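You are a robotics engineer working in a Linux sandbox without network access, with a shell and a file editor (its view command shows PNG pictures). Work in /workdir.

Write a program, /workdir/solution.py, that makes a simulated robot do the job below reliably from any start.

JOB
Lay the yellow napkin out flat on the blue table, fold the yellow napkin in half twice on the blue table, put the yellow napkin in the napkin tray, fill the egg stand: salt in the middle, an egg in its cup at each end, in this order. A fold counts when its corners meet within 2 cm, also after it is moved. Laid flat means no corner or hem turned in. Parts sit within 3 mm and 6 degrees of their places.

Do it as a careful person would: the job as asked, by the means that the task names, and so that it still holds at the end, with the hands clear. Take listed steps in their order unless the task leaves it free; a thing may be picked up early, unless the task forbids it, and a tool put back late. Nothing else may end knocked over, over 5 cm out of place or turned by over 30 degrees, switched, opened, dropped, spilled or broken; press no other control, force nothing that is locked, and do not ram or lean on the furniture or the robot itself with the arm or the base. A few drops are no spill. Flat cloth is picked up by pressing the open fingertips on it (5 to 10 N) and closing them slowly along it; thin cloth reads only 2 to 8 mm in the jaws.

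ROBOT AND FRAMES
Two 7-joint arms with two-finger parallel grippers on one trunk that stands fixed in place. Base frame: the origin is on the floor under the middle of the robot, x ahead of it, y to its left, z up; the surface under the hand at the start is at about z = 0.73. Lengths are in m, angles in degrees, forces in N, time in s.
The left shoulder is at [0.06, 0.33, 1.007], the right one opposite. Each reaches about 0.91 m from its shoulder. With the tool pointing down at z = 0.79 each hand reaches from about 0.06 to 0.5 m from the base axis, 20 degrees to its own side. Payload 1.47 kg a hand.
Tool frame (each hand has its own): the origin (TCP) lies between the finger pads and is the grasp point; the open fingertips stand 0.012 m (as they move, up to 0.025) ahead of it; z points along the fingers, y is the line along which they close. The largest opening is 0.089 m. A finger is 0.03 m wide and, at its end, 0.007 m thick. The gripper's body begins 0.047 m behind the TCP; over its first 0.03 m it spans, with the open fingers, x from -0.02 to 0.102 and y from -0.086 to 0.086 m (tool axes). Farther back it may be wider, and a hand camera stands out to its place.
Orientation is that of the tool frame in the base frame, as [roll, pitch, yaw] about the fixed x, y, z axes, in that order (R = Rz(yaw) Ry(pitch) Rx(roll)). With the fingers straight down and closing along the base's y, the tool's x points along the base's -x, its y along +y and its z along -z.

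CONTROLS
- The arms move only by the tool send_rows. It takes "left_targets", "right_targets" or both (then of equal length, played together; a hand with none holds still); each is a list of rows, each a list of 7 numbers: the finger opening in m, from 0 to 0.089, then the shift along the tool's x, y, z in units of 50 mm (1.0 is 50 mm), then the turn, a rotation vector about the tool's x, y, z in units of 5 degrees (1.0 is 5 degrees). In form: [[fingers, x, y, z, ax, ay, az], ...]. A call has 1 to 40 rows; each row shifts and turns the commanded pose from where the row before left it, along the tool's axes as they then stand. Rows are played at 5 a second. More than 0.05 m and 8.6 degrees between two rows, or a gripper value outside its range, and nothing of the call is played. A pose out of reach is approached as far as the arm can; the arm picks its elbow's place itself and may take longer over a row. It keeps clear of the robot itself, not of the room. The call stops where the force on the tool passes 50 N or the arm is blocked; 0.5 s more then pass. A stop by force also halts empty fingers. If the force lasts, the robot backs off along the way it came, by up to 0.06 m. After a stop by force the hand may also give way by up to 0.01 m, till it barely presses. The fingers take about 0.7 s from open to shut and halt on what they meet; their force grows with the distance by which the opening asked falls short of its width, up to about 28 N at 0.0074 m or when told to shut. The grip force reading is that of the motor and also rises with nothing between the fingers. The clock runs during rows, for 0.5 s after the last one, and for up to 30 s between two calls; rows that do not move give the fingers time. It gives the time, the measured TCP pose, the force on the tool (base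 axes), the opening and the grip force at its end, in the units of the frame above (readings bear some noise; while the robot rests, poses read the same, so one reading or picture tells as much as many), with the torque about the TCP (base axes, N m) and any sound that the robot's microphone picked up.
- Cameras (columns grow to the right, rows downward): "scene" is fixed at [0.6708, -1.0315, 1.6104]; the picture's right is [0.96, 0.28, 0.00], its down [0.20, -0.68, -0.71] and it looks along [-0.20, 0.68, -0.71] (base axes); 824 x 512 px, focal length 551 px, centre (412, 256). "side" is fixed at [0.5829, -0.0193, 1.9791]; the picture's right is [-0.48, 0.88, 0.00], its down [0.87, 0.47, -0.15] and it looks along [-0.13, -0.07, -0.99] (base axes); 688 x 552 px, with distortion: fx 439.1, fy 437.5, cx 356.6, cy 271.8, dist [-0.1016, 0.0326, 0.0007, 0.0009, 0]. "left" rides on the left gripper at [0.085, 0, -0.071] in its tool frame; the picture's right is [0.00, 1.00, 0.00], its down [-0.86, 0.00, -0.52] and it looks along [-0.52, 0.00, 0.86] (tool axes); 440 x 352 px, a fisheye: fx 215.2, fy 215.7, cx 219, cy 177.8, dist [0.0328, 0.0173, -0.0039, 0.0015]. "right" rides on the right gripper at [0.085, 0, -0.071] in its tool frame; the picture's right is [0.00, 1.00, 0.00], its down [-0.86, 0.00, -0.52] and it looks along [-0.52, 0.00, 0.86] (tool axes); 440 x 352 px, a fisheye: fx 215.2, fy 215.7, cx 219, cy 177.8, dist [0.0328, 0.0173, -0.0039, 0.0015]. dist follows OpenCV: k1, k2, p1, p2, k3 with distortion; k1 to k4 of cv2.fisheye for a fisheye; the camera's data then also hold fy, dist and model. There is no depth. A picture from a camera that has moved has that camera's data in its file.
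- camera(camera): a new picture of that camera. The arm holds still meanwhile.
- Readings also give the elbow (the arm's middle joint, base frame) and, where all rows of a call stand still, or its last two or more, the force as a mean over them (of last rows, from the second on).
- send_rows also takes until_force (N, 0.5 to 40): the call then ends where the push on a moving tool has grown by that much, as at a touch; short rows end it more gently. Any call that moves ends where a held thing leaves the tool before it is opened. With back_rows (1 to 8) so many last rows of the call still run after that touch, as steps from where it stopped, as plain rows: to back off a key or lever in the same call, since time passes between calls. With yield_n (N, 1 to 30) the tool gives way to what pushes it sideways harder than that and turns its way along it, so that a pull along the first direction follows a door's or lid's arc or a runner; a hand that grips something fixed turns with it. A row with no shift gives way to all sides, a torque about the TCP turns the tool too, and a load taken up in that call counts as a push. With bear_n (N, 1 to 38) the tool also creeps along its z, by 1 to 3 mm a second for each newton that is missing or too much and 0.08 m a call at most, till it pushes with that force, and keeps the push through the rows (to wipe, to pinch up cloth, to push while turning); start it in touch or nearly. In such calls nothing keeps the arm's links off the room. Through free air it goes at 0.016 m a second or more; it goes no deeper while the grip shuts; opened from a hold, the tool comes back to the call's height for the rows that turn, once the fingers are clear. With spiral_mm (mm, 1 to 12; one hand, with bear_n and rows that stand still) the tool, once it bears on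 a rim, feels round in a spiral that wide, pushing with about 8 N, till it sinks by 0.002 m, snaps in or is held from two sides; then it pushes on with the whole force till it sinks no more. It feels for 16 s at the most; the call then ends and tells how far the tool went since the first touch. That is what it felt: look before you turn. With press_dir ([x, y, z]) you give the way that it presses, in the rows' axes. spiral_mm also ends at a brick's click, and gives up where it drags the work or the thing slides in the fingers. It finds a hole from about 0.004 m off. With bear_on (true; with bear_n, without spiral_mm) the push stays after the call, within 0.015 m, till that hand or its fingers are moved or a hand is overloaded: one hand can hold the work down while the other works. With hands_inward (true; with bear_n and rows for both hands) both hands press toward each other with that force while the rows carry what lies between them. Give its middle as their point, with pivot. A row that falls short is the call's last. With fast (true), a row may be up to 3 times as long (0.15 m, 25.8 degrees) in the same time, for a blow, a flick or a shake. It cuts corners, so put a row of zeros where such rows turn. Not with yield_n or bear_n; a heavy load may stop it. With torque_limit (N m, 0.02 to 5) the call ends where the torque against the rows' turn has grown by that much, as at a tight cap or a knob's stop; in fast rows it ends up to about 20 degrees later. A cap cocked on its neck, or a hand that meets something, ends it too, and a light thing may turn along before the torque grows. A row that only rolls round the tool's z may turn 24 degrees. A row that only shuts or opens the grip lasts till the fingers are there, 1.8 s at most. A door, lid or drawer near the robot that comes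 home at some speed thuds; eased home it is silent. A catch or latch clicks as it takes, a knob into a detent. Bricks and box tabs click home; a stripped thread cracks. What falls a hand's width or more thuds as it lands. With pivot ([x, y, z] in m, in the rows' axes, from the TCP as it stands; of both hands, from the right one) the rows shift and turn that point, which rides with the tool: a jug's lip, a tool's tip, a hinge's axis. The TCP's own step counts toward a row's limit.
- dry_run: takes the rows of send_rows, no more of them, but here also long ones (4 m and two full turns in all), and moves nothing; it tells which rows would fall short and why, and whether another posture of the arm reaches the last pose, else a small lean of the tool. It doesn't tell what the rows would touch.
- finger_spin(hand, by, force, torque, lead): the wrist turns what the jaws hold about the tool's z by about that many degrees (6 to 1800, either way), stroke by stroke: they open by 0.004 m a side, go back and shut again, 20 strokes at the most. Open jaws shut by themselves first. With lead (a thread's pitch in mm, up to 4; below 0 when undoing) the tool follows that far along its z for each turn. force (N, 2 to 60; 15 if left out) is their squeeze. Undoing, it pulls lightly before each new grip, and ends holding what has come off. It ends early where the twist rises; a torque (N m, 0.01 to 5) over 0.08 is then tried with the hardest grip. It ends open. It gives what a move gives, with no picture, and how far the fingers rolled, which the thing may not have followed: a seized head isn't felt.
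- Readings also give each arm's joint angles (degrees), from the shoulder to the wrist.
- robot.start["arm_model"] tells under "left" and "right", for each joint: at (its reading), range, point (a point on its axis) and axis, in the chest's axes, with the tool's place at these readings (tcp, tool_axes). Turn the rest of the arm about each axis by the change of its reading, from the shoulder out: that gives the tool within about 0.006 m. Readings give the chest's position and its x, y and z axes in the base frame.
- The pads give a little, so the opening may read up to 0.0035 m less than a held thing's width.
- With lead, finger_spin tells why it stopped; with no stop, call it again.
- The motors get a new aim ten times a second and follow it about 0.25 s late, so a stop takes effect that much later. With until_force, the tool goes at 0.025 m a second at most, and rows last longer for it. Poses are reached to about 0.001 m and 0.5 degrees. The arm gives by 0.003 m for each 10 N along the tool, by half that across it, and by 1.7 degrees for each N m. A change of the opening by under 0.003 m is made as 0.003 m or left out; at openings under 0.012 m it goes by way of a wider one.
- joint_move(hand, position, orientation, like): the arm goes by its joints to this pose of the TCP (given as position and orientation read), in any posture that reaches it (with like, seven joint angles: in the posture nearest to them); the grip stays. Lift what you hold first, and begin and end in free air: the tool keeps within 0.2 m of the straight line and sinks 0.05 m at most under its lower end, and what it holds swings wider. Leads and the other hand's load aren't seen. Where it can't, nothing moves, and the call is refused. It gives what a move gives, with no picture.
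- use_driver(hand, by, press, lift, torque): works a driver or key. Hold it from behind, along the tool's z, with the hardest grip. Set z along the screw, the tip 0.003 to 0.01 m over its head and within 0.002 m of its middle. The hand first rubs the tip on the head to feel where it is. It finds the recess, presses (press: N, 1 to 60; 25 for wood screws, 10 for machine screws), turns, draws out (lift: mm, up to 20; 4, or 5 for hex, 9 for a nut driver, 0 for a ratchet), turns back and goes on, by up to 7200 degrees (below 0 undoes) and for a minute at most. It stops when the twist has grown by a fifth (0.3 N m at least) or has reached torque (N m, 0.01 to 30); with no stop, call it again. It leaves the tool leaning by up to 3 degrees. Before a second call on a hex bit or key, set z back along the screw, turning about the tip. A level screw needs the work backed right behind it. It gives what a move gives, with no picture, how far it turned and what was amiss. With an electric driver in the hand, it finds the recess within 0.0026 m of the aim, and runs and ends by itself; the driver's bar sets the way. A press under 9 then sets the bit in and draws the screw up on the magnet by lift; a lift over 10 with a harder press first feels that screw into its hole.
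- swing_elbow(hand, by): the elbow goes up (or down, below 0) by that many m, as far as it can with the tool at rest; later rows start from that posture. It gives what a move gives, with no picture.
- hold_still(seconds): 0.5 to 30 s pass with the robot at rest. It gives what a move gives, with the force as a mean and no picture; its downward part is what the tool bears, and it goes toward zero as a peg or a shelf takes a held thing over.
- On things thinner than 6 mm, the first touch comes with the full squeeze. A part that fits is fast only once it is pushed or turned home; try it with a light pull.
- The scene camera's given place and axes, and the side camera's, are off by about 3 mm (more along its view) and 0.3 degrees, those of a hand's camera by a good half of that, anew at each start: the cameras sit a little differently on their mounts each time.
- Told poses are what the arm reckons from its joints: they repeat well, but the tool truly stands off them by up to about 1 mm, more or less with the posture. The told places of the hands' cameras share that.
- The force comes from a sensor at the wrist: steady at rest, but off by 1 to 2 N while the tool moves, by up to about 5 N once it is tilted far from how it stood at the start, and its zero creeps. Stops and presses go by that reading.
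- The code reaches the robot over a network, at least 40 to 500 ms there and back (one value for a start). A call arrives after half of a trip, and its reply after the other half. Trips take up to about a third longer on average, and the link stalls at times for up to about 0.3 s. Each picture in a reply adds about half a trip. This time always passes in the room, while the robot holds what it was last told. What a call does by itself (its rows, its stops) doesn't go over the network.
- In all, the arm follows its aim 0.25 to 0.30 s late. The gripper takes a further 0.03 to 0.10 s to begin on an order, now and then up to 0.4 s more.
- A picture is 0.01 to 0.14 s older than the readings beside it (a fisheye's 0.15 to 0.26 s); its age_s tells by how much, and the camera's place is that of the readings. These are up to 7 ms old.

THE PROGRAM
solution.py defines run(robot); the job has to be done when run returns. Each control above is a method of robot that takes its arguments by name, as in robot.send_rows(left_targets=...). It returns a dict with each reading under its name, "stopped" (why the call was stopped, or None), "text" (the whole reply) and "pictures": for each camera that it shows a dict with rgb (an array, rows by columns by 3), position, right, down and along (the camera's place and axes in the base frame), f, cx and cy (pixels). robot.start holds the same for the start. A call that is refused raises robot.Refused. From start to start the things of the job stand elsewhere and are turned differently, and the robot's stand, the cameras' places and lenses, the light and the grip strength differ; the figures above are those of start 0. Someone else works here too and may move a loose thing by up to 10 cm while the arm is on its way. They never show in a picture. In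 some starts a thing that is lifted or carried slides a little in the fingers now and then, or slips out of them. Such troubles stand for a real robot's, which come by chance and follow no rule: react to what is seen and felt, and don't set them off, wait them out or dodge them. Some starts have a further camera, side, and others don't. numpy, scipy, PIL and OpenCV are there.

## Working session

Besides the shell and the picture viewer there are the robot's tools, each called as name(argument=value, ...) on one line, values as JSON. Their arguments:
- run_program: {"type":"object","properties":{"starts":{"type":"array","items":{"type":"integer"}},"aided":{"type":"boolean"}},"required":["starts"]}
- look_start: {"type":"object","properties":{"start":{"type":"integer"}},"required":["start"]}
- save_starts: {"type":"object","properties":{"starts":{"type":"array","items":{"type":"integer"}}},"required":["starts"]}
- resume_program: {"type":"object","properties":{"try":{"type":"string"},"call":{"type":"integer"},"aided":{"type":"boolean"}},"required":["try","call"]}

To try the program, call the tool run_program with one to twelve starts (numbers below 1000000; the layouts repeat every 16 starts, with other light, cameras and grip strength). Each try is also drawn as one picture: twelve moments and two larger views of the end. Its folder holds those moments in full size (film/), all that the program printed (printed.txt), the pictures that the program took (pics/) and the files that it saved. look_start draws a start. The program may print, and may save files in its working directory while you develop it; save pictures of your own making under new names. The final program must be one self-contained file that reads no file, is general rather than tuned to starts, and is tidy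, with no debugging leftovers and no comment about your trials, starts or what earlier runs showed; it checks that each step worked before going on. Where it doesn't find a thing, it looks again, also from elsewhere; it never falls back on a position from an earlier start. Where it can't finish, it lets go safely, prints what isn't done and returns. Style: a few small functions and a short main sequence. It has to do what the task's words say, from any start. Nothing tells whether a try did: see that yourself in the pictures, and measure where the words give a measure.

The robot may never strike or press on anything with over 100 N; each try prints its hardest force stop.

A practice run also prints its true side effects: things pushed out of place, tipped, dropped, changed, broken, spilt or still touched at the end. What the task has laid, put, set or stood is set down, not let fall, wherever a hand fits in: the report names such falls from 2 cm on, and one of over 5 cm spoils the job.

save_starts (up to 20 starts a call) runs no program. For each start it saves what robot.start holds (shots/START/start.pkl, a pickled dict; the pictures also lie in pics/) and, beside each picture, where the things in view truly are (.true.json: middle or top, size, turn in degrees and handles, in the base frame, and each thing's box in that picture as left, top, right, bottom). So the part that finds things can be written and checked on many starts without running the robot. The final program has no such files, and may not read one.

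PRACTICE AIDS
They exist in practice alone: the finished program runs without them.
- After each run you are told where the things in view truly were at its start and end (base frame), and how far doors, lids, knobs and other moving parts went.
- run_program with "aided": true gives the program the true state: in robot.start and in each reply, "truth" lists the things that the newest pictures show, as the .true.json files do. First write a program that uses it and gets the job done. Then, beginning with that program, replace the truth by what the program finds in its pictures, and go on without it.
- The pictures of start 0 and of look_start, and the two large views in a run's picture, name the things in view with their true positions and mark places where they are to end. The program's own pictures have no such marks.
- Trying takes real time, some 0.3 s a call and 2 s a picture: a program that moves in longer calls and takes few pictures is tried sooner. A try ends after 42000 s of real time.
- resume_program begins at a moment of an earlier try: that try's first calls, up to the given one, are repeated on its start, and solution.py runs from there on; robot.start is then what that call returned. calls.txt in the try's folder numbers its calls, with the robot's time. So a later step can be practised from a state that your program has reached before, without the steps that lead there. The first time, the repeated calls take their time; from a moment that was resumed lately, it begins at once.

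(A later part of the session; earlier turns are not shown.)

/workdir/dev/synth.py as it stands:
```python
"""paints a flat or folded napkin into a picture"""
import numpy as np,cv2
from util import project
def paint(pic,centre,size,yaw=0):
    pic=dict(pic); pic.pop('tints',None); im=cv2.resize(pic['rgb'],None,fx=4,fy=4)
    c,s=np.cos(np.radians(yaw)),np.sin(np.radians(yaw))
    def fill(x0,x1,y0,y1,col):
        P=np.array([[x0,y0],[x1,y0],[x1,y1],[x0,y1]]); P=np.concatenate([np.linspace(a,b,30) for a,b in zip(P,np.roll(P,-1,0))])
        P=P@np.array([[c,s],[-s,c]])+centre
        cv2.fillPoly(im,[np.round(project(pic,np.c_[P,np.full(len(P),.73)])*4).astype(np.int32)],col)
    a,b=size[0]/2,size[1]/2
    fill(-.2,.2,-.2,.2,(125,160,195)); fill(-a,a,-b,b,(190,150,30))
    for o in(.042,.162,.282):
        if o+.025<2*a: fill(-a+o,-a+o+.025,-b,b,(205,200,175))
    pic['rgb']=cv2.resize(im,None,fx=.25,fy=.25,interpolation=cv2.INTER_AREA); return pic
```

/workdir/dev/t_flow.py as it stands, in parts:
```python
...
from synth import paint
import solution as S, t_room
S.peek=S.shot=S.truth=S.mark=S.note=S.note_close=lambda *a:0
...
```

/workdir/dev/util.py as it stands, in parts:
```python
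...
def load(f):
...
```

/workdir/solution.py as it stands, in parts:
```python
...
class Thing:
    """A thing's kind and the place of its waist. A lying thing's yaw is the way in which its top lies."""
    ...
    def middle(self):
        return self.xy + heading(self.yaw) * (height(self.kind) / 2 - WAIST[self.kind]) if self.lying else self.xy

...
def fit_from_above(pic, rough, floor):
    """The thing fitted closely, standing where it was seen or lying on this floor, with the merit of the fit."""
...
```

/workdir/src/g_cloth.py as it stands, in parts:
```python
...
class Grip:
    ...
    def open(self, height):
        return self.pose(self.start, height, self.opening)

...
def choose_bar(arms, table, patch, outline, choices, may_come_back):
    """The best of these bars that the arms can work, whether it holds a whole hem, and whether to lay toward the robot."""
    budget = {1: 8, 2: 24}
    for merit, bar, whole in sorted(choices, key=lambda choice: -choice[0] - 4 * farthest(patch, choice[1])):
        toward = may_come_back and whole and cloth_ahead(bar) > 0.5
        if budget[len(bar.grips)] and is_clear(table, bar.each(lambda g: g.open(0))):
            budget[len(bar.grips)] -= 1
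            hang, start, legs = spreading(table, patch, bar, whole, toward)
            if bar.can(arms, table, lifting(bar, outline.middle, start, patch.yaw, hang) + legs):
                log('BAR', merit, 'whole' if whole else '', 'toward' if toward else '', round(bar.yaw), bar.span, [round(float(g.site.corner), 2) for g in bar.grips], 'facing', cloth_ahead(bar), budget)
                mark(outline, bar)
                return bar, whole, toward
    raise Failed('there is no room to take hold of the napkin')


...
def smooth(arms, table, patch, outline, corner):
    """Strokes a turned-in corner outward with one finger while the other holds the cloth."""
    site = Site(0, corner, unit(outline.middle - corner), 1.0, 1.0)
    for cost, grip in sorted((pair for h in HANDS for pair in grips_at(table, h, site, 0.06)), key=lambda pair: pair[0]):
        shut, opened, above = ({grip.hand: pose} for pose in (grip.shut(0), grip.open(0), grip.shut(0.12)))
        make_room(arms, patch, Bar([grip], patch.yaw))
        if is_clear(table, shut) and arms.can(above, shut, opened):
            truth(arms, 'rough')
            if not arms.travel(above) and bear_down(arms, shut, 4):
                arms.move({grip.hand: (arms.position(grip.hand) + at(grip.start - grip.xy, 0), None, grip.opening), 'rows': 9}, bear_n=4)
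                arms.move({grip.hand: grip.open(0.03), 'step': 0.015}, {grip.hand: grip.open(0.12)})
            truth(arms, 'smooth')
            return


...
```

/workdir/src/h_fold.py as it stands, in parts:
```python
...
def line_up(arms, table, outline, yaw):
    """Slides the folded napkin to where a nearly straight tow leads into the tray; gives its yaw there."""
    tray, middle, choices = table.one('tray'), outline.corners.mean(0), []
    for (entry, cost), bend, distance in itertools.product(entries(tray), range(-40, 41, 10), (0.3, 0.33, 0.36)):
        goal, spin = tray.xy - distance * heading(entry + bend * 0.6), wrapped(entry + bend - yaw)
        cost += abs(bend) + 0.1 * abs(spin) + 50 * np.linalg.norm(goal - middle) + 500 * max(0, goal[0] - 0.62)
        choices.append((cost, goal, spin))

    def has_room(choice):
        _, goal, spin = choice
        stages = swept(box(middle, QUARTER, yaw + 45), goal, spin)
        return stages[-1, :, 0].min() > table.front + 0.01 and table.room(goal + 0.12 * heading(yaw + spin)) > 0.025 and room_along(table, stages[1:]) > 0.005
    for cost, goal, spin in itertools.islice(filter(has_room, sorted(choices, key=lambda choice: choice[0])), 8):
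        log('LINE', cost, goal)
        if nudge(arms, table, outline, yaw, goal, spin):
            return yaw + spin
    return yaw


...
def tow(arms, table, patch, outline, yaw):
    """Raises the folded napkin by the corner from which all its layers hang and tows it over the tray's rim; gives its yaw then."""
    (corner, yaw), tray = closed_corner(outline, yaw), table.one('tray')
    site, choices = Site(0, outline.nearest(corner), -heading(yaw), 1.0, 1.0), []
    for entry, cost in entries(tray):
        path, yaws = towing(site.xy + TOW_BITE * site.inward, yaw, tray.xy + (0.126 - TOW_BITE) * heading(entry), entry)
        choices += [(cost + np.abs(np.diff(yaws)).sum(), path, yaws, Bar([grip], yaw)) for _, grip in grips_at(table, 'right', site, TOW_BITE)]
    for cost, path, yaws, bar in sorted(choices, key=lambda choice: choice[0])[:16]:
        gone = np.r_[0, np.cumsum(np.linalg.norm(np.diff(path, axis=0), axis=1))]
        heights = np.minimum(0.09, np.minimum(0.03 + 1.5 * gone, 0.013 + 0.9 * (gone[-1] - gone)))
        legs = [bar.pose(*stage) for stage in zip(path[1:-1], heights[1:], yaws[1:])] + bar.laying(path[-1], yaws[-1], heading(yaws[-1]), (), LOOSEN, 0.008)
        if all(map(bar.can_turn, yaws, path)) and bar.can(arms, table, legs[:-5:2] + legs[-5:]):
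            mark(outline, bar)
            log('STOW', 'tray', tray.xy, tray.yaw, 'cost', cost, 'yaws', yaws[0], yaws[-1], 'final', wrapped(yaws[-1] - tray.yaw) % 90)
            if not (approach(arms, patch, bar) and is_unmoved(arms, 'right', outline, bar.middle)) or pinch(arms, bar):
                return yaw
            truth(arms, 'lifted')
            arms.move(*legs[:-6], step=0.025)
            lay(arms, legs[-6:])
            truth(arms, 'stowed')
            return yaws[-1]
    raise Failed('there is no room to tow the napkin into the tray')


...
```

```bash
cd /workdir && cat > /tmp/t_cup.py <<'E'
import sys,glob; sys.path[:0]=['/workdir','/workdir/dev']
import numpy as np, solution as S
from util import load
n=0
for f in sorted(glob.glob('/workdir/runs/062_start212/pics/*_left.png')):
    pic=load(f)
    if np.linalg.norm(pic['position']-(.508,.081,.936))>.015: continue
    for g in (S.Thing('cup',(.4906,.0751),201,lying=True),S.Thing('cup',(.508,.081))):
        m,t=S.fit_from_above(pic,g,.73); print(f[-12:],np.round(pic['position'],3),round(m,3),t.xy.round(4),t.middle().round(4),round(t.yaw),t.lying)
    n+=1
    if n>3: break
E
python3 /tmp/t_cup.py
python3 - <<'E'
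for p,a,b in (('src/g_cloth.py',"for merit, bar, whole in sorted(choices","for _, bar, whole in sorted(choices"),('src/g_cloth.py',"log('BAR', merit, ","log('BAR', _, "),('src/g_cloth.py',"for cost, grip in sorted((pair for h","for _, grip in sorted((pair for h"),('src/h_fold.py',"for cost, goal, spin in itertools.islice","for _, goal, spin in itertools.islice"),('src/h_fold.py',"log('LINE', cost, goal)","log('LINE', _, goal)"),('src/h_fold.py',"for cost, path, yaws, bar in sorted","for _, path, yaws, bar in sorted"),('src/h_fold.py',"'cost', cost, 'yaws'","'cost', _, 'yaws'")):
    s=open(p).read(); assert s.count(a)==1,a; open(p,'w').write(s.replace(a,b))
E
python3 strip.py; cat dev/t_stand.py | head -50; tail -30 solution.py; grep -nE "#|debug|start[0-9 ]|trial" solution.py | grep -v "^[0-9]*:# ---" | cut -c1-150 | head -50
```

```text
057_left.png [0.502 0.08  0.935] 0.645 [0.4904 0.0757] [0.5103 0.0837] 202 True
057_left.png [0.502 0.08  0.935] 0.646 [0.4902 0.0754] [0.5102 0.0834] 202 True
080_left.png [0.504 0.079 0.935] 0.642 [0.4905 0.0754] [0.5107 0.0829] 200 True
080_left.png [0.504 0.079 0.935] 0.644 [0.4905 0.0756] [0.5106 0.0832] 201 True
101_left.png [0.503 0.079 0.934] 0.644 [0.4904 0.075 ] [0.5103 0.0831] 202 True
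101_left.png [0.503 0.079 0.934] 0.643 [0.4904 0.0753] [0.5103 0.0833] 202 True
123_left.png [0.51  0.082 0.935] 0.619 [0.49   0.0756] [0.5101 0.0831] 201 True
123_left.png [0.51  0.082 0.935] 0.619 [0.4899 0.0756] [0.51   0.0832] 201 True
undefined set() 1835 lines
"""flow test of pick/put/fill_stand against a kinematic world"""
import sys,os,time
sys.path[:0]=['/workdir','/workdir/dev']
os.makedirs('/tmp/fk',exist_ok=True); os.chdir('/tmp/fk'); os.system('rm -f /tmp/fk/*')
import numpy as np, solution as S
from scipy.spatial.transform import Rotation as R
from fake import Fake
from util import truth,centre
from render import render
KIND={'egg cup':'cup','boiled egg':'egg','salt shaker':'salt','pulp egg holder':'holder','napkin tray':'tray'}
class World(Fake):
    def __init__(s,i):
        super().__init__(i); xt,yt=centre(i); s.front,s.left=xt-.281,yt+.51; s.held=None
        s.T=[S.Thing('stand',(xt+.014,yt+.335),90)]+[S.Thing(KIND[o['name']],o['centre'][:2],o.get('yaw',0),.734 if o['name']=='boiled egg' and o['foot_top_z'][0]>.732 else .73,o.get('tilt',0)>45) for o in truth(i) if o['name'] in KIND and 'centre' in o]
        if not any(t.kind=='tray' for t in s.T): s.T.append(S.Thing('tray',(xt-.05,yt-.35),0))
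    def pose(s,h): return np.array(s.r[h+'_position']),R.from_euler('xyz',s.r[h+'_orientation'],degrees=True).as_matrix()
    def send_rows(s,**k):
        rows=k.get('left_targets')
        if rows and not k.get('right_targets'):
            for w in rows:
                s.play(dict(k,left_targets=[w]),s.r); s.r['time']-=.6; p,A=s.pose('left')
                if s.held:
                    t,off,ax=s.held
                    wa=p+A@off; low=((S.BODIES[t.kind]-S.UP*S.WAIST[t.kind])@(A@ax).T+wa)[:,2].min()
                    floor=max([.73]+[S.SEATS[b.kind,t.kind] if min(np.linalg.norm(h-wa[:2]) for h in S.holes(b))<(.004 if t.kind=='egg' else .0011) and (b.kind,t.kind) in S.SEATS else .75 for b in s.T if b.kind in('stand','holder') and b.gap(wa[:2])<0])
                    if low<floor-1e-4:
                        if not k.get('until_force'): print('HIT',t.kind,low,floor)
                        s.r['left_position'][2]+=floor-low; p=p+S.UP*(floor-low)
                    if w[0]>2*S.RADIUS[t.kind]:
                        wa=p+A@off; z=(A@ax)[:,2]; t.lying=z[2]<.5; t.xy=wa[:2]; t.yaw=S.bearing(z) if t.lying else 0
                        t.foot=.73 if t.lying else wa[2]-S.WAIST[t.kind]
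                        print('let go',t.kind,t.xy.round(4),round(t.foot,4),z.round(2)); s.held=None; s.T.append(t)
                else:
                    for t in s.T:
                        if t.kind in S.RADIUS and np.linalg.norm(t.waist()-p-A[:,2]*.014)<.012 and w[0]<2*S.RADIUS[t.kind]:
                            s.held=(t,A.T@(t.waist()-p),A.T@t.axes()); s.T.remove(t); break
            s.r['time']+=.6
        else: s.play(k,s.r)
        s.r['left_grasp_force']=8. if s.held else 0.
        if s.held: s.r['left_width']=2*S.RADIUS[s.held[0].kind]
        return dict(s.r)
    def camera(s,camera):
        p,A=s.pose(camera); pic=dict(s.start['pictures'][camera]); a=np.radians(31.2)
        pic.update(position=p+A@[.085,0,-.071],right=A[:,1],down=A@[-np.cos(a),0,-np.sin(a)],along=A@[-np.sin(a),0,np.cos(a)])
        pic['rgb']=render(dict(pic,position=pic['position']+A@[.002,-.001,0]),s.T,s.front,s.left)
        return dict(s.r,pictures={camera:pic})
w=World(int(sys.argv[1]))
for t in w.T:
    if t.kind in sys.argv[3:]: t.lying=True; t.foot=.73
t=time.time()
        else:
            yaw, lined_up = line_up(arms, table, outline, yaw), True
        outline = view_napkin(arms, table, arms.position('right')[:2], TABLE + 0.01)
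    raise Failed('the napkin is not in the tray')


# ---------------------------------------------------------------- the job

def do_napkin(arms, table):
    patch = choose_patch(table)
    clear_patch(arms, table, patch)
    calibrate_right(arms, view_napkin(arms, table, patch.centre).middle)
    table.survey(arms, {'right': ['tray']})
    stow(arms, table, patch, fold_napkin(arms, table, patch))


def run(robot):
    arms = Arms(robot)
    try:
        table = Table(arms)
        calibrate(arms, table)
    except (Failed, robot.Refused) as error:
        print(f'Nothing is done: {error}')
        return
    for name, step in (('napkin', do_napkin), ('egg stand', fill_stand)):
        try:
            step(arms, table)
        except (Failed, robot.Refused) as error:
            print(f'The {name} is not done: {error}')
        withdraw(arms, table)
15:TIPS = 0.026            # from the TCP to the tips of nearly shut fingers
16:CLOTH = 0.33            # the napkin's side
287:PROFILES = {                                              # (radius, height) from the foot up
292:WIDEST = {'cup': 0.047, 'egg': 0.028, 'salt': 0.049}      # height of the outline that is seen from above
293:WAIST = {'cup': 0.045, 'egg': 0.025, 'salt': 0.038}       # where the pads take a thing
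391:    result = optimize.minimize(lambda v: -merit(start + v * steps), np.zeros(count), method='Nelder-Mead', options=dict(
393:    return -result.fun, start + result.x * steps
505:CLEAR = 0.865                                             # TCP height that passes over everything
593:DEPTH = {'cup': 0.009, 'egg': 0.018, 'salt': 0.017}       # of a thing's waist ahead of the TCP
595:RIMS = {'salt': (TABLE + 0.02, 0.0165), 'cup': (TABLE + 0.02, 0.019), 'egg': (TABLE + 0.0575, 0.025)}     # of what takes each
868:STRIPE_MARGINS = (0.017, 0.042)         # between the outer stripes and their hems
869:INSET = 0.015                           # from a corner to the middle of the fingers
870:TIP_DEPTH = 0.0043                      # how much of a corner's tip is averaged to place it
872:# A place to pinch: its index on the rim, how surely it is a corner of the cloth, and how far it stands out.
1040:HELD = 0.0011           # the jaws read more than this with cloth between them
1041:MARGIN = 0.008          # from the cloth's edge to the finger that starts outside it
1043:# Ways to let go: the opening, then the hand's distances from the end and its heights as it leaves.
1324:                arms.move({grip.hand: (arms.position(grip.hand) + at(grip.start - grip.xy, 0), None, grip.opening), 'rows': 9}, bear_n=4)
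1351:OVERHANG = 0.029                        # of the napkin's end beyond the table's edge, to be taken by its faces
1352:SAG = 0.008                             # slack that keeps the hands from pulling against each other
1353:DEPTHS = np.array([0.036, 0.021])       # of the left and right fingertips under that end
1354:PATIENCE = 840                          # the time after which a poor fold is no longer begun anew
1469:    end, start = edge + (0.03 + skew) * way, edge - (out + skew) * way
1488:    start = doubling(bar, edge, yaw, out)[1][0]
1702:TRAIL = 0.135           # from the towing fingers to the part of the napkin that drags
1744:    """The fingers' places and the napkin's yaws as it is towed on a smooth curve from the start to the end."""
1745:    t, a, b = np.linspace(0, 1, 21)[:, None], start - TRAIL * heading(yaw), end - TRAIL * heading(entry)
```

```bash
cd /workdir && sed -e 's/^import solution as S, t_room/import solution as S, t_room\nS.ARMS=[]; S.log=lambda *a:0/' -e '/os.system("grep -E/d' dev/t_flow.py > dev/t_flow2.py && REDO=1 EARS=1 timeout 400 python3 dev/t_flow2.py 0 1 4 9 12 13 2>&1 | tail -20; tail -8 dev/t_stand.py; sed -e 's/^from fake import Fake/from fake import Fake\nS.ARMS=[]; S.log=lambda *a:0/' dev/t_stand.py > dev/t_stand2.py; timeout 170 python3 dev/t_stand2.py 4 x cup 2>&1 | cut -c1-150 | tail -25
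```

```text
== layout 0 6.6 s
== layout 1 5.1 s
== layout 4 5.3 s
== layout 9 4.6 s
== layout 12 5.3 s
== layout 13 4.6 s
        pic['rgb']=render(dict(pic,position=pic['position']+A@[.002,-.001,0]),s.T,s.front,s.left)
        return dict(s.r,pictures={camera:pic})
w=World(int(sys.argv[1]))
for t in w.T:
    if t.kind in sys.argv[3:]: t.lying=True; t.foot=.73
t=time.time()
try: S.run(w)
finally: print(time.time()-t,'stand',w.T[0].xy); os.system("cut -c1-170 log.txt | grep -v seen | tail -%s"%(sys.argv[2] if len(sys.argv)>2 else 30))
cut: log.txt: No such file or directory
tail: invalid option -- 'x'
Try 'tail --help' for more information.
let go egg [0.5025 0.1343] 0.734 [0. 0. 1.]
The napkin is not done: the napkin is not in view
let go salt [0.715 0.17 ] 0.7405 [-0.  0.  1.]
let go cup [0.5405 0.0236] 0.73 [ 0.98 -0.01  0.17]
let go cup [0.5405 0.0236] 0.7302 [-0.   -0.01  1.  ]
let go cup [0.715 0.106] 0.7405 [ 0. -0.  1.]
let go cup [0.5399 0.0244] 0.73 [0.98 0.01 0.17]
let go cup [0.5401 0.0244] 0.7302 [-0.    0.01  1.  ]
let go cup [0.715 0.234] 0.7405 [-0. -0.  1.]
let go egg [0.715 0.106] 0.765 [-0.  0.  1.]
let go cup [0.715 0.106] 0.7405 [0. 0. 1.]
let go egg [0.7151 0.2339] 0.765 [-0.  0.  1.]
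let go cup [0.715 0.234] 0.7405 [0. 0. 1.]
11.768368005752563 stand [0.715 0.17 ]
```

```bash
cd /workdir && mkdir -p bak/063 && cp src/*.py solution.py bak/063/
```

```text
(no output)
```

run_program(starts=[224,225,226,227,228,229,230,231,232,233,234,235])

```text
start 224: the program ran to its end; ended at 564 s after 296 calls; force stops 0; side effects: none; picture: runs/063_start224/film.png
truly, at the start (base frame, m): yellow napkin middle [0.49, -0.239, 0.754], its own corners [[0.557, -0.243, 0.731], [0.499, -0.328, 0.733], [0.45, -0.306, 0.731], [0.51, -0.154, 0.731]], 19% lying open; blue table top [0.551, -0.215, 0.73], turned -90.0 degrees; tray top [0.43, -0.536, 0.736], turned -84.0 degrees; egg cup middle [0.474, 0.206, 0.753], turned -118.0 degrees; boiled egg middle [0.346, 0.148, 0.762], turned -98.0 degrees; egg cup middle [0.442, -0.053, 0.753], turned 177.0 degrees; boiled egg middle [0.454, 0.088, 0.758], turned -89.0 degrees; salt shaker middle [0.361, -0.059, 0.76], turned 162.0 degrees; pulp egg holder middle [0.341, 0.111, 0.74], turned -98.0 degrees; egg stand middle [0.565, 0.12, 0.74], turned -90.0 degrees; radio tuning knob middle [0.599, 0.531, 0.956], turned to 0.0 degrees (shut 0.0, open 270.0); napkin tray middle [0.43, -0.536, 0.744], turned -84.0 degrees
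truly, at the end (base frame, m): yellow napkin middle [0.464, -0.499, 0.74], its own corners [[0.527, -0.413, 0.746], [0.511, -0.438, 0.741], [0.523, -0.41, 0.745], [0.535, -0.431, 0.736]], 25% lying open; blue table top [0.551, -0.215, 0.73], turned -90.0 degrees; tray top [0.43, -0.536, 0.736], turned -84.0 degrees; egg cup middle [0.565, 0.185, 0.764], turned -162.0 degrees; boiled egg middle [0.565, 0.185, 0.793], turned -143.0 degrees; egg cup middle [0.566, 0.055, 0.764], turned 131.0 degrees; boiled egg middle [0.567, 0.055, 0.793], turned -131.0 degrees; salt shaker middle [0.565, 0.12, 0.771], turned 107.0 degrees; egg stand middle [0.565, 0.12, 0.74], turned -90.0 degrees; pulp egg holder middle [0.341, 0.111, 0.74], turned -98.0 degrees; napkin tray middle [0.43, -0.536, 0.744], turned -84.0 degrees; radio tuning knob middle [0.599, 0.531, 0.956], turned to 0.0 degrees (shut 0.0, open 270.0); radio volume knob middle [0.599, 0.578, 0.956], turned to 0.0 degrees (shut 0.0, open 270.0); coaster drawer middle [0.46, 0.575, 0.775], slid to 0.0 (shut 0.0, open 0.328)
truly, parts that move: radio tuning knob turns from 0 (shut) to 270 (open) degrees: 0 at the start, 0 to 0 on the way, 0 at the end; radio volume knob turns from 0 (shut) to 270 (open) degrees: 0 at the start, 0 to 0 on the way, 0 at the end; coaster drawer slides from 0 (shut) to 328 (open) mm: 0 at the start, 0 to 0 on the way, 0 at the end; terrace window handle turns from 0 (shut) to 90 (open) degrees: 0 at the start, 0 to 0 on the way, 0 at the end

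start 225: the program ran to its end; ended at 605 s after 272 calls; force stops 0; side effects: none; picture: runs/063_start225/film.png
truly, at the start (base frame, m): yellow napkin middle [0.66, -0.182, 0.751], its own corners [[0.703, -0.204, 0.731], [0.646, -0.265, 0.731], [0.611, -0.209, 0.768], [0.715, -0.07, 0.731]], 21% lying open; blue table top [0.651, -0.165, 0.73], turned -90.0 degrees; tray top [0.56, -0.497, 0.736], turned -75.0 degrees; egg cup middle [0.543, 0.257, 0.753], turned 40.0 degrees; boiled egg middle [0.379, 0.292, 0.75], turned -137.0 degrees; egg cup middle [0.585, 0.114, 0.753], turned -8.0 degrees; boiled egg middle [0.453, 0.145, 0.762], turned -89.0 degrees; salt shaker middle [0.634, 0.031, 0.76], turned 63.0 degrees; pulp egg holder middle [0.453, 0.182, 0.74], turned -89.0 degrees; egg stand middle [0.665, 0.17, 0.74], turned -90.0 degrees; napkin tray middle [0.56, -0.497, 0.744], turned -75.0 degrees
truly, at the end (base frame, m): yellow napkin middle [0.582, -0.453, 0.74], its own corners [[0.636, -0.357, 0.74], [0.635, -0.36, 0.745], [0.644, -0.361, 0.746], [0.637, -0.357, 0.739]], 25% lying open; blue table top [0.651, -0.165, 0.73], turned -90.0 degrees; tray top [0.56, -0.497, 0.736], turned -75.0 degrees; egg cup middle [0.665, 0.234, 0.764], turned -7.0 degrees; boiled egg middle [0.667, 0.233, 0.793], turned 89.0 degrees; egg cup middle [0.665, 0.106, 0.764], turned -85.0 degrees; boiled egg middle [0.664, 0.106, 0.793], turned -134.0 degrees; salt shaker middle [0.666, 0.169, 0.771], turned 61.0 degrees; egg stand middle [0.665, 0.17, 0.74], turned -90.0 degrees; pulp egg holder middle [0.453, 0.182, 0.74], turned -89.0 degrees; radio tuning knob middle [0.699, 0.581, 0.956], turned to 0.0 degrees (shut 0.0, open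 270.0); napkin tray middle [0.56, -0.497, 0.744], turned -75.0 degrees; radio volume knob middle [0.699, 0.628, 0.956], turned to 0.0 degrees (shut 0.0, open 270.0); coaster drawer middle [0.56, 0.625, 0.775], slid to 0.0 (shut 0.0, open 0.328)
truly, parts that move: terrace window handle turns from 0 (shut) to 90 (open) degrees: 0 at the start, 0 to 0 on the way, 0 at the end; radio tuning knob turns from 0 (shut) to 270 (open) degrees: 0 at the start, 0 to 0 on the way, 0 at the end; radio volume knob turns from 0 (shut) to 270 (open) degrees: 0 at the start, 0 to 0 on the way, 0 at the end; coaster drawer slides from 0 (shut) to 328 (open) mm: 0 at the start, 0 to 0 on the way, 0 at the end

start 226: the program ran to its end; ended at 593 s after 302 calls; force stops 0; side effects: none; picture: runs/063_start226/film.png
truly, at the start (base frame, m): yellow napkin middle [0.553, -0.116, 0.75], its own corners [[0.618, -0.109, 0.731], [0.605, -0.201, 0.731], [0.535, -0.185, 0.731], [0.562, -0.022, 0.731]], 18% lying open; blue table top [0.601, -0.115, 0.73], turned -90.0 degrees; tray top [0.604, -0.388, 0.736], turned -91.0 degrees; egg cup middle [0.508, 0.334, 0.753], turned 92.0 degrees; boiled egg middle [0.319, 0.29, 0.758], turned 144.0 degrees; egg cup middle [0.511, 0.165, 0.753], turned 174.0 degrees; boiled egg middle [0.382, -0.007, 0.758], turned -58.0 degrees; salt shaker middle [0.348, 0.071, 0.76], turned -87.0 degrees; pulp egg holder middle [0.4, 0.22, 0.74], turned -90.0 degrees; egg stand middle [0.615, 0.22, 0.74], turned -90.0 degrees; radio tuning knob middle [0.649, 0.631, 0.956], turned to 0.0 degrees (shut 0.0, open 270.0); napkin tray middle [0.604, -0.388, 0.744], turned -91.0 degrees
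truly, at the end (base frame, m): yellow napkin middle [0.567, -0.351, 0.741], its own corners [[0.493, -0.275, 0.741], [0.496, -0.275, 0.743], [0.497, -0.272, 0.742], [0.491, -0.277, 0.738]], 24% lying open; blue table top [0.601, -0.115, 0.73], turned -90.0 degrees; tray top [0.605, -0.391, 0.736], turned -91.0 degrees; egg cup middle [0.615, 0.284, 0.764], turned 92.0 degrees; boiled egg middle [0.614, 0.282, 0.793], turned 97.0 degrees; egg cup middle [0.615, 0.155, 0.764], turned 129.0 degrees; boiled egg middle [0.616, 0.157, 0.793], turned 18.0 degrees; salt shaker middle [0.616, 0.22, 0.771], turned -132.0 degrees; egg stand middle [0.615, 0.22, 0.74], turned -90.0 degrees; pulp egg holder middle [0.4, 0.22, 0.74], turned -90.0 degrees; radio tuning knob middle [0.649, 0.631, 0.956], turned to 0.0 degrees (shut 0.0, open 270.0); napkin tray middle [0.605, -0.391, 0.744], turned -91.0 degrees; radio volume knob middle [0.649, 0.678, 0.956], turned to 0.0 degrees (shut 0.0, open 270.0); coaster drawer middle [0.51, 0.675, 0.775], slid to 0.0 (shut 0.0, open 0.328)
truly, parts that move: radio tuning knob turns from 0 (shut) to 270 (open) degrees: 0 at the start, 0 to 0 on the way, 0 at the end; terrace window handle turns from 0 (shut) to 90 (open) degrees: 0 at the start, 0 to 0 on the way, 0 at the end; radio volume knob turns from 0 (shut) to 270 (open) degrees: 0 at the start, 0 to 0 on the way, 0 at the end; coaster drawer slides from 0 (shut) to 328 (open) mm: 0 at the start, 0 to 0 on the way, 0 at the end

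start 227: the program ran to its end; ended at 593 s after 294 calls; force stops 0; side effects: none; picture: runs/063_start227/film.png
truly, at the start (base frame, m): yellow napkin middle [0.527, -0.235, 0.749], its own corners [[0.6, -0.24, 0.731], [0.586, -0.324, 0.734], [0.511, -0.295, 0.731], [0.529, -0.136, 0.731]], 23% lying open; blue table top [0.601, -0.215, 0.73], turned -90.0 degrees; tray top [0.605, -0.518, 0.736], turned -95.0 degrees; egg cup middle [0.522, 0.104, 0.753], turned -3.0 degrees; boiled egg middle [0.345, 0.152, 0.758], turned 54.0 degrees; egg cup middle [0.594, -0.033, 0.753], turned 9.0 degrees; boiled egg middle [0.422, -0.063, 0.758], turned -116.0 degrees; salt shaker middle [0.435, 0.258, 0.76], turned 151.0 degrees; pulp egg holder middle [0.4, 0.12, 0.74], turned -90.0 degrees; egg stand middle [0.615, 0.12, 0.74], turned -90.0 degrees
truly, at the end (base frame, m): yellow napkin middle [0.569, -0.481, 0.74], its own corners [[0.501, -0.393, 0.744], [0.497, -0.409, 0.737], [0.501, -0.393, 0.745], [0.503, -0.393, 0.746]], 25% lying open; blue table top [0.601, -0.215, 0.73], turned -90.0 degrees; tray top [0.605, -0.518, 0.736], turned -95.0 degrees; egg cup middle [0.615, 0.057, 0.764], turned -47.0 degrees; boiled egg middle [0.616, 0.184, 0.793], turned -80.0 degrees; egg cup middle [0.615, 0.184, 0.764], turned -20.0 degrees; boiled egg middle [0.615, 0.057, 0.793], turned -162.0 degrees; salt shaker middle [0.615, 0.119, 0.771], turned 152.0 degrees; egg stand middle [0.615, 0.12, 0.74], turned -90.0 degrees; pulp egg holder middle [0.399, 0.12, 0.74], turned -91.0 degrees; radio tuning knob middle [0.649, 0.531, 0.956], turned to 0.0 degrees (shut 0.0, open 270.0); napkin tray middle [0.605, -0.518, 0.744], turned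 -95.0 degrees; radio volume knob middle [0.649, 0.578, 0.956], turned to 0.0 degrees (shut 0.0, open 270.0); coaster drawer middle [0.51, 0.575, 0.775], slid to 0.0 (shut 0.0, open 0.328)
truly, parts that move: radio tuning knob turns from 0 (shut) to 270 (open) degrees: 0 at the start, 0 to 0 on the way, 0 at the end; terrace window handle turns from 0 (shut) to 90 (open) degrees: 0 at the start, 0 to 0 on the way, 0 at the end; radio volume knob turns from 0 (shut) to 270 (open) degrees: 0 at the start, 0 to 0 on the way, 0 at the end; coaster drawer slides from 0 (shut) to 328 (open) mm: 0 at the start, 0 to 0 on the way, 0 at the end

start 228: the program ran to its end; ended at 536 s after 278 calls; force stops 0; side effects: none; picture: runs/063_start228/film.png
truly, at the start (base frame, m): yellow napkin middle [0.632, -0.195, 0.751], its own corners [[0.671, -0.238, 0.731], [0.616, -0.306, 0.732], [0.579, -0.185, 0.731], [0.68, -0.11, 0.731]], 18% lying open; blue table top [0.701, -0.165, 0.73], turned -90.0 degrees; tray top [0.714, -0.423, 0.736], turned -76.0 degrees; egg cup middle [0.56, 0.301, 0.753], turned -84.0 degrees; boiled egg middle [0.482, 0.296, 0.758], turned -25.0 degrees; egg cup middle [0.555, 0.047, 0.753], turned -51.0 degrees; boiled egg middle [0.476, -0.036, 0.758], turned 89.0 degrees; salt shaker middle [0.631, 0.272, 0.76], turned -178.0 degrees; pulp egg holder middle [0.5, 0.17, 0.74], turned -90.0 degrees; egg stand middle [0.715, 0.17, 0.74], turned -90.0 degrees; radio tuning knob middle [0.749, 0.581, 0.956], turned to 0.0 degrees (shut 0.0, open 270.0)
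truly, at the end (base frame, m): yellow napkin middle [0.669, -0.403, 0.741], its own corners [[0.577, -0.347, 0.743], [0.598, -0.354, 0.743], [0.577, -0.339, 0.741], [0.577, -0.352, 0.738]], 24% lying open; blue table top [0.701, -0.165, 0.73], turned -90.0 degrees; tray top [0.714, -0.423, 0.736], turned -76.0 degrees; egg cup middle [0.715, 0.234, 0.764], turned -85.0 degrees; boiled egg middle [0.715, 0.234, 0.793], turned -24.0 degrees; egg cup middle [0.716, 0.107, 0.764], turned -96.0 degrees; boiled egg middle [0.716, 0.108, 0.793], turned 45.0 degrees; salt shaker middle [0.715, 0.171, 0.771], turned 153.0 degrees; egg stand middle [0.715, 0.17, 0.74], turned -90.0 degrees; pulp egg holder middle [0.5, 0.171, 0.74], turned -90.0 degrees; radio tuning knob middle [0.749, 0.581, 0.956], turned to 0.0 degrees (shut 0.0, open 270.0); radio volume knob middle [0.749, 0.628, 0.956], turned to 0.0 degrees (shut 0.0, open 270.0); coaster drawer middle [0.61, 0.625, 0.775], slid to 0.0 (shut 0.0, open 0.328)
truly, parts that move: radio tuning knob turns from 0 (shut) to 270 (open) degrees: 0 at the start, 0 to 0 on the way, 0 at the end; terrace window handle turns from 0 (shut) to 90 (open) degrees: 0 at the start, 0 to 0 on the way, 0 at the end; radio volume knob turns from 0 (shut) to 270 (open) degrees: 0 at the start, 0 to 0 on the way, 0 at the end; coaster drawer slides from 0 (shut) to 328 (open) mm: 0 at the start, 0 to 0 on the way, 0 at the end

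start 229: the program ran to its end; ended at 587 s after 317 calls; force stops 0; side effects: none; picture: runs/063_start229/film.png
truly, at the start (base frame, m): yellow napkin middle [0.441, -0.096, 0.751], its own corners [[0.516, -0.093, 0.731], [0.486, -0.186, 0.731], [0.426, -0.164, 0.731], [0.433, 0.031, 0.731]], 21% lying open; blue table top [0.551, -0.115, 0.73], turned -90.0 degrees; tray top [0.452, -0.367, 0.736], turned -117.0 degrees; egg cup middle [0.428, 0.334, 0.753], turned -98.0 degrees; boiled egg middle [0.327, 0.326, 0.758], turned 25.0 degrees; egg cup middle [0.352, 0.102, 0.753], turned 173.0 degrees; boiled egg middle [0.328, 0.242, 0.75], turned -71.0 degrees; salt shaker middle [0.49, 0.053, 0.76], turned 147.0 degrees; pulp egg holder middle [0.419, 0.221, 0.74], turned -97.0 degrees; egg stand middle [0.565, 0.22, 0.74], turned -90.0 degrees; napkin tray middle [0.452, -0.367, 0.744], turned -117.0 degrees
truly, at the end (base frame, m): yellow napkin middle [0.435, -0.316, 0.74], its own corners [[0.399, -0.215, 0.747], [0.41, -0.214, 0.739], [0.407, -0.213, 0.738], [0.404, -0.221, 0.746]], 24% lying open; blue table top [0.551, -0.115, 0.73], turned -90.0 degrees; tray top [0.452, -0.367, 0.736], turned -117.0 degrees; egg cup middle [0.566, 0.283, 0.764], turned -100.0 degrees; boiled egg middle [0.565, 0.282, 0.793], turned 9.0 degrees; egg cup middle [0.565, 0.156, 0.764], turned 124.0 degrees; boiled egg middle [0.567, 0.156, 0.793], turned 52.0 degrees; salt shaker middle [0.566, 0.219, 0.771], turned 100.0 degrees; pulp egg holder middle [0.419, 0.221, 0.74], turned -97.0 degrees; egg stand middle [0.565, 0.22, 0.74], turned -90.0 degrees; napkin tray middle [0.452, -0.367, 0.744], turned -117.0 degrees; radio tuning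 knob middle [0.599, 0.631, 0.956], turned to 0.0 degrees (shut 0.0, open 270.0); coaster drawer middle [0.46, 0.675, 0.775], slid to 0.0 (shut 0.0, open 0.328)
truly, parts that move: terrace window handle turns from 0 (shut) to 90 (open) degrees: 0 at the start, 0 to 0 on the way, 0 at the end; radio tuning knob turns from 0 (shut) to 270 (open) degrees: 0 at the start, 0 to 0 on the way, 0 at the end; radio volume knob turns from 0 (shut) to 270 (open) degrees: 0 at the start, 0 to 0 on the way, 0 at the end; coaster drawer slides from 0 (shut) to 328 (open) mm: 0 at the start, 0 to 0 on the way, 0 at the end

start 230: the program ran to its end; ended at 723 s after 379 calls; force stops 0; side effects: none; picture: runs/063_start230/film.png
truly, at the start (base frame, m): yellow napkin middle [0.556, -0.181, 0.75], its own corners [[0.624, -0.173, 0.731], [0.601, -0.263, 0.732], [0.532, -0.254, 0.731], [0.546, -0.066, 0.731]], 20% lying open; blue table top [0.651, -0.165, 0.73], turned -90.0 degrees; tray top [0.561, -0.405, 0.736], turned -103.0 degrees; egg cup middle [0.574, 0.233, 0.753], turned 139.0 degrees; boiled egg middle [0.41, 0.282, 0.758], turned 96.0 degrees; egg cup middle [0.478, -0.049, 0.753], turned -149.0 degrees; boiled egg middle [0.414, 0.047, 0.758], turned 69.0 degrees; salt shaker middle [0.477, 0.06, 0.76], turned 47.0 degrees; pulp egg holder middle [0.45, 0.17, 0.74], turned -90.0 degrees; napkin tray middle [0.561, -0.405, 0.744], turned -103.0 degrees; egg stand middle [0.665, 0.17, 0.74], turned -90.0 degrees
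truly, at the end (base frame, m): yellow napkin middle [0.533, -0.362, 0.74], its own corners [[0.479, -0.269, 0.74], [0.472, -0.275, 0.741], [0.479, -0.268, 0.737], [0.486, -0.297, 0.762]], 25% lying open; blue table top [0.651, -0.165, 0.73], turned -90.0 degrees; tray top [0.561, -0.405, 0.736], turned -103.0 degrees; egg cup middle [0.665, 0.106, 0.764], turned 79.0 degrees; boiled egg middle [0.667, 0.234, 0.793], turned 94.0 degrees; egg cup middle [0.666, 0.234, 0.764], turned 163.0 degrees; boiled egg middle [0.665, 0.108, 0.793], turned -13.0 degrees; salt shaker middle [0.665, 0.171, 0.771], turned 17.0 degrees; egg stand middle [0.665, 0.17, 0.74], turned -90.0 degrees; pulp egg holder middle [0.448, 0.169, 0.74], turned -91.0 degrees; radio tuning knob middle [0.699, 0.581, 0.956], turned to 0.0 degrees (shut 0.0, open 270.0); napkin tray middle [0.561, -0.405, 0.744], turned -103.0 degrees; radio volume knob middle [0.699, 0.628, 0.956], turned to 0.0 degrees (shut 0.0, open 270.0); coaster drawer middle [0.56, 0.625, 0.775], slid to 0.0 (shut 0.0, open 0.328)
truly, parts that move: terrace window handle turns from 0 (shut) to 90 (open) degrees: 0 at the start, 0 to 0 on the way, 0 at the end; radio tuning knob turns from 0 (shut) to 270 (open) degrees: 0 at the start, 0 to 0 on the way, 0 at the end; radio volume knob turns from 0 (shut) to 270 (open) degrees: 0 at the start, 0 to 0 on the way, 0 at the end; coaster drawer slides from 0 (shut) to 328 (open) mm: 0 at the start, 0 to 0 on the way, 0 at the end

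start 231: the program ran to its end; ended at 534 s after 272 calls; force stops 0; side effects: none; picture: runs/063_start231/film.png
truly, at the start (base frame, m): yellow napkin middle [0.61, -0.187, 0.752], its own corners [[0.663, -0.22, 0.731], [0.599, -0.284, 0.731], [0.578, -0.206, 0.731], [0.649, -0.074, 0.731]], 19% lying open; blue table top [0.651, -0.165, 0.73], turned -90.0 degrees; tray top [0.677, -0.481, 0.736], turned -117.0 degrees; egg cup middle [0.484, 0.292, 0.753], turned 33.0 degrees; boiled egg middle [0.376, 0.256, 0.758], turned -129.0 degrees; egg cup middle [0.562, 0.012, 0.753], turned -1.0 degrees; boiled egg middle [0.43, 0.025, 0.758], turned 55.0 degrees; salt shaker middle [0.579, 0.206, 0.76], turned 4.0 degrees; pulp egg holder middle [0.45, 0.17, 0.74], turned -90.0 degrees; egg stand middle [0.665, 0.17, 0.74], turned -90.0 degrees
truly, at the end (base frame, m): yellow napkin middle [0.655, -0.437, 0.74], its own corners [[0.626, -0.328, 0.741], [0.633, -0.329, 0.743], [0.628, -0.327, 0.741], [0.623, -0.337, 0.738]], 25% lying open; blue table top [0.651, -0.165, 0.73], turned -90.0 degrees; tray top [0.677, -0.481, 0.736], turned -117.0 degrees; egg cup middle [0.665, 0.234, 0.764], turned 32.0 degrees; boiled egg middle [0.665, 0.234, 0.793], turned -174.0 degrees; egg cup middle [0.665, 0.106, 0.764], turned 17.0 degrees; boiled egg middle [0.665, 0.105, 0.793], turned 13.0 degrees; salt shaker middle [0.665, 0.171, 0.771], turned -117.0 degrees; egg stand middle [0.665, 0.17, 0.74], turned -90.0 degrees; pulp egg holder middle [0.45, 0.168, 0.74], turned -90.0 degrees; radio tuning knob middle [0.699, 0.581, 0.956], turned to 0.0 degrees (shut 0.0, open 270.0); coaster drawer middle [0.56, 0.625, 0.775], slid to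 0.0 (shut 0.0, open 0.328)
truly, parts that move: terrace window handle turns from 0 (shut) to 90 (open) degrees: 0 at the start, 0 to 0 on the way, 0 at the end; radio tuning knob turns from 0 (shut) to 270 (open) degrees: 0 at the start, 0 to 0 on the way, 0 at the end; radio volume knob turns from 0 (shut) to 270 (open) degrees: 0 at the start, 0 to 0 on the way, 0 at the end; coaster drawer slides from 0 (shut) to 328 (open) mm: 0 at the start, 0 to 0 on the way, 0 at the end

start 232: the program ran to its end; ended at 452 s after 241 calls; force stops 0; side effects: none; picture: runs/063_start232/film.png
truly, at the start (base frame, m): yellow napkin middle [0.485, -0.098, 0.751], its own corners [[0.549, -0.125, 0.731], [0.49, -0.2, 0.731], [0.411, -0.129, 0.733], [0.476, 0.02, 0.731]], 19% lying open; blue table top [0.551, -0.065, 0.73], turned -90.0 degrees; tray top [0.56, -0.363, 0.736], turned -90.0 degrees; egg cup middle [0.475, 0.34, 0.753], turned 97.0 degrees; boiled egg middle [0.403, 0.39, 0.758], turned -10.0 degrees; egg cup middle [0.381, 0.051, 0.753], turned 180.0 degrees; boiled egg middle [0.289, 0.247, 0.758], turned -166.0 degrees; salt shaker middle [0.434, 0.254, 0.76], turned -173.0 degrees; pulp egg holder middle [0.35, 0.27, 0.74], turned -90.0 degrees; egg stand middle [0.565, 0.27, 0.74], turned -90.0 degrees; napkin tray middle [0.56, -0.363, 0.744], turned -90.0 degrees
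truly, at the end (base frame, m): yellow napkin middle [0.523, -0.324, 0.74], its own corners [[0.445, -0.247, 0.746], [0.451, -0.261, 0.749], [0.448, -0.247, 0.745], [0.445, -0.253, 0.744]], 23% lying open; blue table top [0.551, -0.065, 0.73], turned -90.0 degrees; tray top [0.56, -0.363, 0.736], turned -90.0 degrees; egg cup middle [0.565, 0.333, 0.764], turned 38.0 degrees; boiled egg middle [0.566, 0.205, 0.793], turned -12.0 degrees; egg cup middle [0.565, 0.205, 0.764], turned 126.0 degrees; boiled egg middle [0.566, 0.334, 0.793], turned 104.0 degrees; salt shaker middle [0.565, 0.269, 0.771], turned 141.0 degrees; egg stand middle [0.565, 0.27, 0.74], turned -90.0 degrees; pulp egg holder middle [0.35, 0.27, 0.74], turned -90.0 degrees; napkin tray middle [0.56, -0.363, 0.744], turned -90.0 degrees; coaster drawer middle [0.46, 0.725, 0.775], slid to 0.0 (shut 0.0, open 0.328)
truly, parts that move: radio tuning knob turns from 0 (shut) to 270 (open) degrees: 0 at the start, 0 to 0 on the way, 0 at the end; radio volume knob turns from 0 (shut) to 270 (open) degrees: 0 at the start, 0 to 0 on the way, 0 at the end; coaster drawer slides from 0 (shut) to 328 (open) mm: 0 at the start, 0 to 0 on the way, 0 at the end

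start 233: the program ran to its end; ended at 820 s after 417 calls; force stops 0; side effects: none; picture: runs/063_start233/film.png
truly, at the start (base frame, m): yellow napkin middle [0.486, -0.138, 0.75], its own corners [[0.554, -0.137, 0.731], [0.532, -0.216, 0.733], [0.44, -0.202, 0.731], [0.505, -0.026, 0.731]], 22% lying open; blue table top [0.601, -0.115, 0.73], turned -90.0 degrees; tray top [0.574, -0.366, 0.736], turned -89.0 degrees; egg cup middle [0.488, 0.297, 0.753], turned 72.0 degrees; boiled egg middle [0.393, 0.354, 0.758], turned -148.0 degrees; egg cup middle [0.494, 0.21, 0.753], turned -99.0 degrees; boiled egg middle [0.383, 0.188, 0.762], turned -90.0 degrees; salt shaker middle [0.476, 0.026, 0.76], turned 126.0 degrees; pulp egg holder middle [0.383, 0.225, 0.74], turned -90.0 degrees; egg stand middle [0.615, 0.22, 0.74], turned -90.0 degrees; napkin tray middle [0.574, -0.366, 0.744], turned -89.0 degrees; radio tuning knob middle [0.649, 0.631, 0.956], turned to 0.0 degrees (shut 0.0, open 270.0)
truly, at the end (base frame, m): yellow napkin middle [0.541, -0.333, 0.74], its own corners [[0.477, -0.252, 0.751], [0.456, -0.264, 0.737], [0.456, -0.256, 0.743], [0.466, -0.254, 0.744]], 25% lying open; blue table top [0.601, -0.115, 0.73], turned -90.0 degrees; tray top [0.574, -0.366, 0.736], turned -89.0 degrees; egg cup middle [0.615, 0.288, 0.764], turned 27.0 degrees; boiled egg middle [0.615, 0.289, 0.793], turned -148.0 degrees; egg cup middle [0.617, 0.16, 0.764], turned -143.0 degrees; boiled egg middle [0.618, 0.161, 0.793], turned -132.0 degrees; salt shaker middle [0.616, 0.223, 0.771], turned 82.0 degrees; egg stand middle [0.615, 0.223, 0.74], turned -89.0 degrees; pulp egg holder middle [0.383, 0.225, 0.74], turned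 -90.0 degrees; radio tuning knob middle [0.649, 0.631, 0.956], turned to 0.0 degrees (shut 0.0, open 270.0); napkin tray middle [0.574, -0.366, 0.744], turned -89.0 degrees; radio volume knob middle [0.649, 0.678, 0.956], turned to 0.0 degrees (shut 0.0, open 270.0); coaster drawer middle [0.51, 0.675, 0.775], slid to 0.0 (shut 0.0, open 0.328)
truly, parts that move: radio tuning knob turns from 0 (shut) to 270 (open) degrees: 0 at the start, 0 to 0 on the way, 0 at the end; terrace window handle turns from 0 (shut) to 90 (open) degrees: 0 at the start, 0 to 0 on the way, 0 at the end; radio volume knob turns from 0 (shut) to 270 (open) degrees: 0 at the start, 0 to 0 on the way, 0 at the end; coaster drawer slides from 0 (shut) to 328 (open) mm: 0 at the start, 0 to 0 on the way, 0 at the end

start 234: the program ran to its end; ended at 575 s after 311 calls; force stops 0; side effects: none; picture: runs/063_start234/film.png
truly, at the start (base frame, m): yellow napkin middle [0.613, -0.121, 0.754], its own corners [[0.644, -0.15, 0.731], [0.582, -0.214, 0.731], [0.576, -0.161, 0.757], [0.643, 0.006, 0.732]], 17% lying open; blue table top [0.651, -0.165, 0.73], turned -90.0 degrees; tray top [0.63, -0.507, 0.736], turned -95.0 degrees; egg cup middle [0.584, 0.235, 0.753], turned -3.0 degrees; boiled egg middle [0.5, 0.274, 0.758], turned -174.0 degrees; egg cup middle [0.589, 0.133, 0.753], turned 89.0 degrees; boiled egg middle [0.442, 0.044, 0.762], turned -106.0 degrees; salt shaker middle [0.464, 0.184, 0.76], turned -172.0 degrees; pulp egg holder middle [0.453, 0.08, 0.74], turned -106.0 degrees; egg stand middle [0.665, 0.17, 0.74], turned -90.0 degrees; napkin tray middle [0.63, -0.507, 0.744], turned -95.0 degrees
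truly, at the end (base frame, m): yellow napkin middle [0.596, -0.472, 0.741], its own corners [[0.529, -0.391, 0.743], [0.542, -0.425, 0.738], [0.534, -0.388, 0.743], [0.524, -0.384, 0.737]], 24% lying open; blue table top [0.651, -0.165, 0.73], turned -90.0 degrees; tray top [0.63, -0.507, 0.736], turned -95.0 degrees; egg cup middle [0.665, 0.234, 0.764], turned -79.0 degrees; boiled egg middle [0.665, 0.233, 0.793], turned 168.0 degrees; egg cup middle [0.665, 0.106, 0.764], turned -2.0 degrees; boiled egg middle [0.666, 0.107, 0.793], turned -158.0 degrees; salt shaker middle [0.666, 0.17, 0.771], turned 145.0 degrees; egg stand middle [0.665, 0.17, 0.74], turned -90.0 degrees; pulp egg holder middle [0.452, 0.081, 0.74], turned -106.0 degrees; radio tuning knob middle [0.699, 0.581, 0.956], turned to 0.0 degrees (shut 0.0, open 270.0); radio volume knob middle [0.699, 0.628, 0.956], turned to 0.0 degrees (shut 0.0, open 270.0); coaster drawer middle [0.56, 0.625, 0.775], slid to 0.0 (shut 0.0, open 0.328); napkin tray middle [0.63, -0.507, 0.744], turned -95.0 degrees
truly, parts that move: terrace window handle turns from 0 (shut) to 90 (open) degrees: 0 at the start, 0 to 0 on the way, 0 at the end; radio tuning knob turns from 0 (shut) to 270 (open) degrees: 0 at the start, 0 to 0 on the way, 0 at the end; radio volume knob turns from 0 (shut) to 270 (open) degrees: 0 at the start, 0 to 0 on the way, 0 at the end; coaster drawer slides from 0 (shut) to 328 (open) mm: 0 at the start, 0 to 0 on the way, 0 at the end; jam cupboard drawer slides from 0 (shut) to 242 (open) mm: 0 at the start, 0 to 0 on the way, 0 at the end

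start 235: the program ran to its end; ended at 649 s after 337 calls; force stops 0; side effects: none; picture: runs/063_start235/film.png
truly, at the start (base frame, m): yellow napkin middle [0.586, -0.098, 0.75], its own corners [[0.643, -0.094, 0.731], [0.609, -0.175, 0.731], [0.544, -0.145, 0.731], [0.567, 0.007, 0.731]], 20% lying open; blue table top [0.651, -0.065, 0.73], turned -90.0 degrees; tray top [0.579, -0.403, 0.736], turned -88.0 degrees; egg cup middle [0.463, 0.395, 0.753], turned 86.0 degrees; boiled egg middle [0.392, 0.281, 0.758], turned 25.0 degrees; egg cup middle [0.656, 0.126, 0.753], turned -5.0 degrees; boiled egg middle [0.475, 0.134, 0.758], turned -78.0 degrees; salt shaker middle [0.571, 0.206, 0.76], turned -23.0 degrees; pulp egg holder middle [0.45, 0.27, 0.74], turned -90.0 degrees; egg stand middle [0.665, 0.27, 0.74], turned -90.0 degrees
truly, at the end (base frame, m): yellow napkin middle [0.542, -0.366, 0.74], its own corners [[0.459, -0.294, 0.745], [0.459, -0.299, 0.737], [0.466, -0.291, 0.737], [0.461, -0.293, 0.746]], 24% lying open; blue table top [0.651, -0.065, 0.73], turned -90.0 degrees; tray top [0.579, -0.403, 0.736], turned -88.0 degrees; egg cup middle [0.665, 0.334, 0.764], turned 86.0 degrees; boiled egg middle [0.666, 0.335, 0.793], turned -63.0 degrees; egg cup middle [0.664, 0.205, 0.764], turned -34.0 degrees; boiled egg middle [0.665, 0.205, 0.793], turned -126.0 degrees; salt shaker middle [0.665, 0.269, 0.771], turned -68.0 degrees; egg stand middle [0.665, 0.27, 0.74], turned -90.0 degrees; pulp egg holder middle [0.45, 0.27, 0.74], turned -90.0 degrees; radio tuning knob middle [0.699, 0.681, 0.956], turned to 0.0 degrees (shut 0.0, open 270.0); napkin tray middle [0.579, -0.403, 0.744], turned -88.0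 degrees; coaster drawer middle [0.56, 0.725, 0.775], slid to 0.0 (shut 0.0, open 0.328)
truly, parts that move: terrace window handle turns from 0 (shut) to 90 (open) degrees: 0 at the start, 0 to 0 on the way, 0 at the end; radio tuning knob turns from 0 (shut) to 270 (open) degrees: 0 at the start, 0 to 0 on the way, 0 at the end; radio volume knob turns from 0 (shut) to 270 (open) degrees: 0 at the start, 0 to 0 on the way, 0 at the end; coaster drawer slides from 0 (shut) to 328 (open) mm: 0 at the start, 0 to 0 on the way, 0 at the end
```

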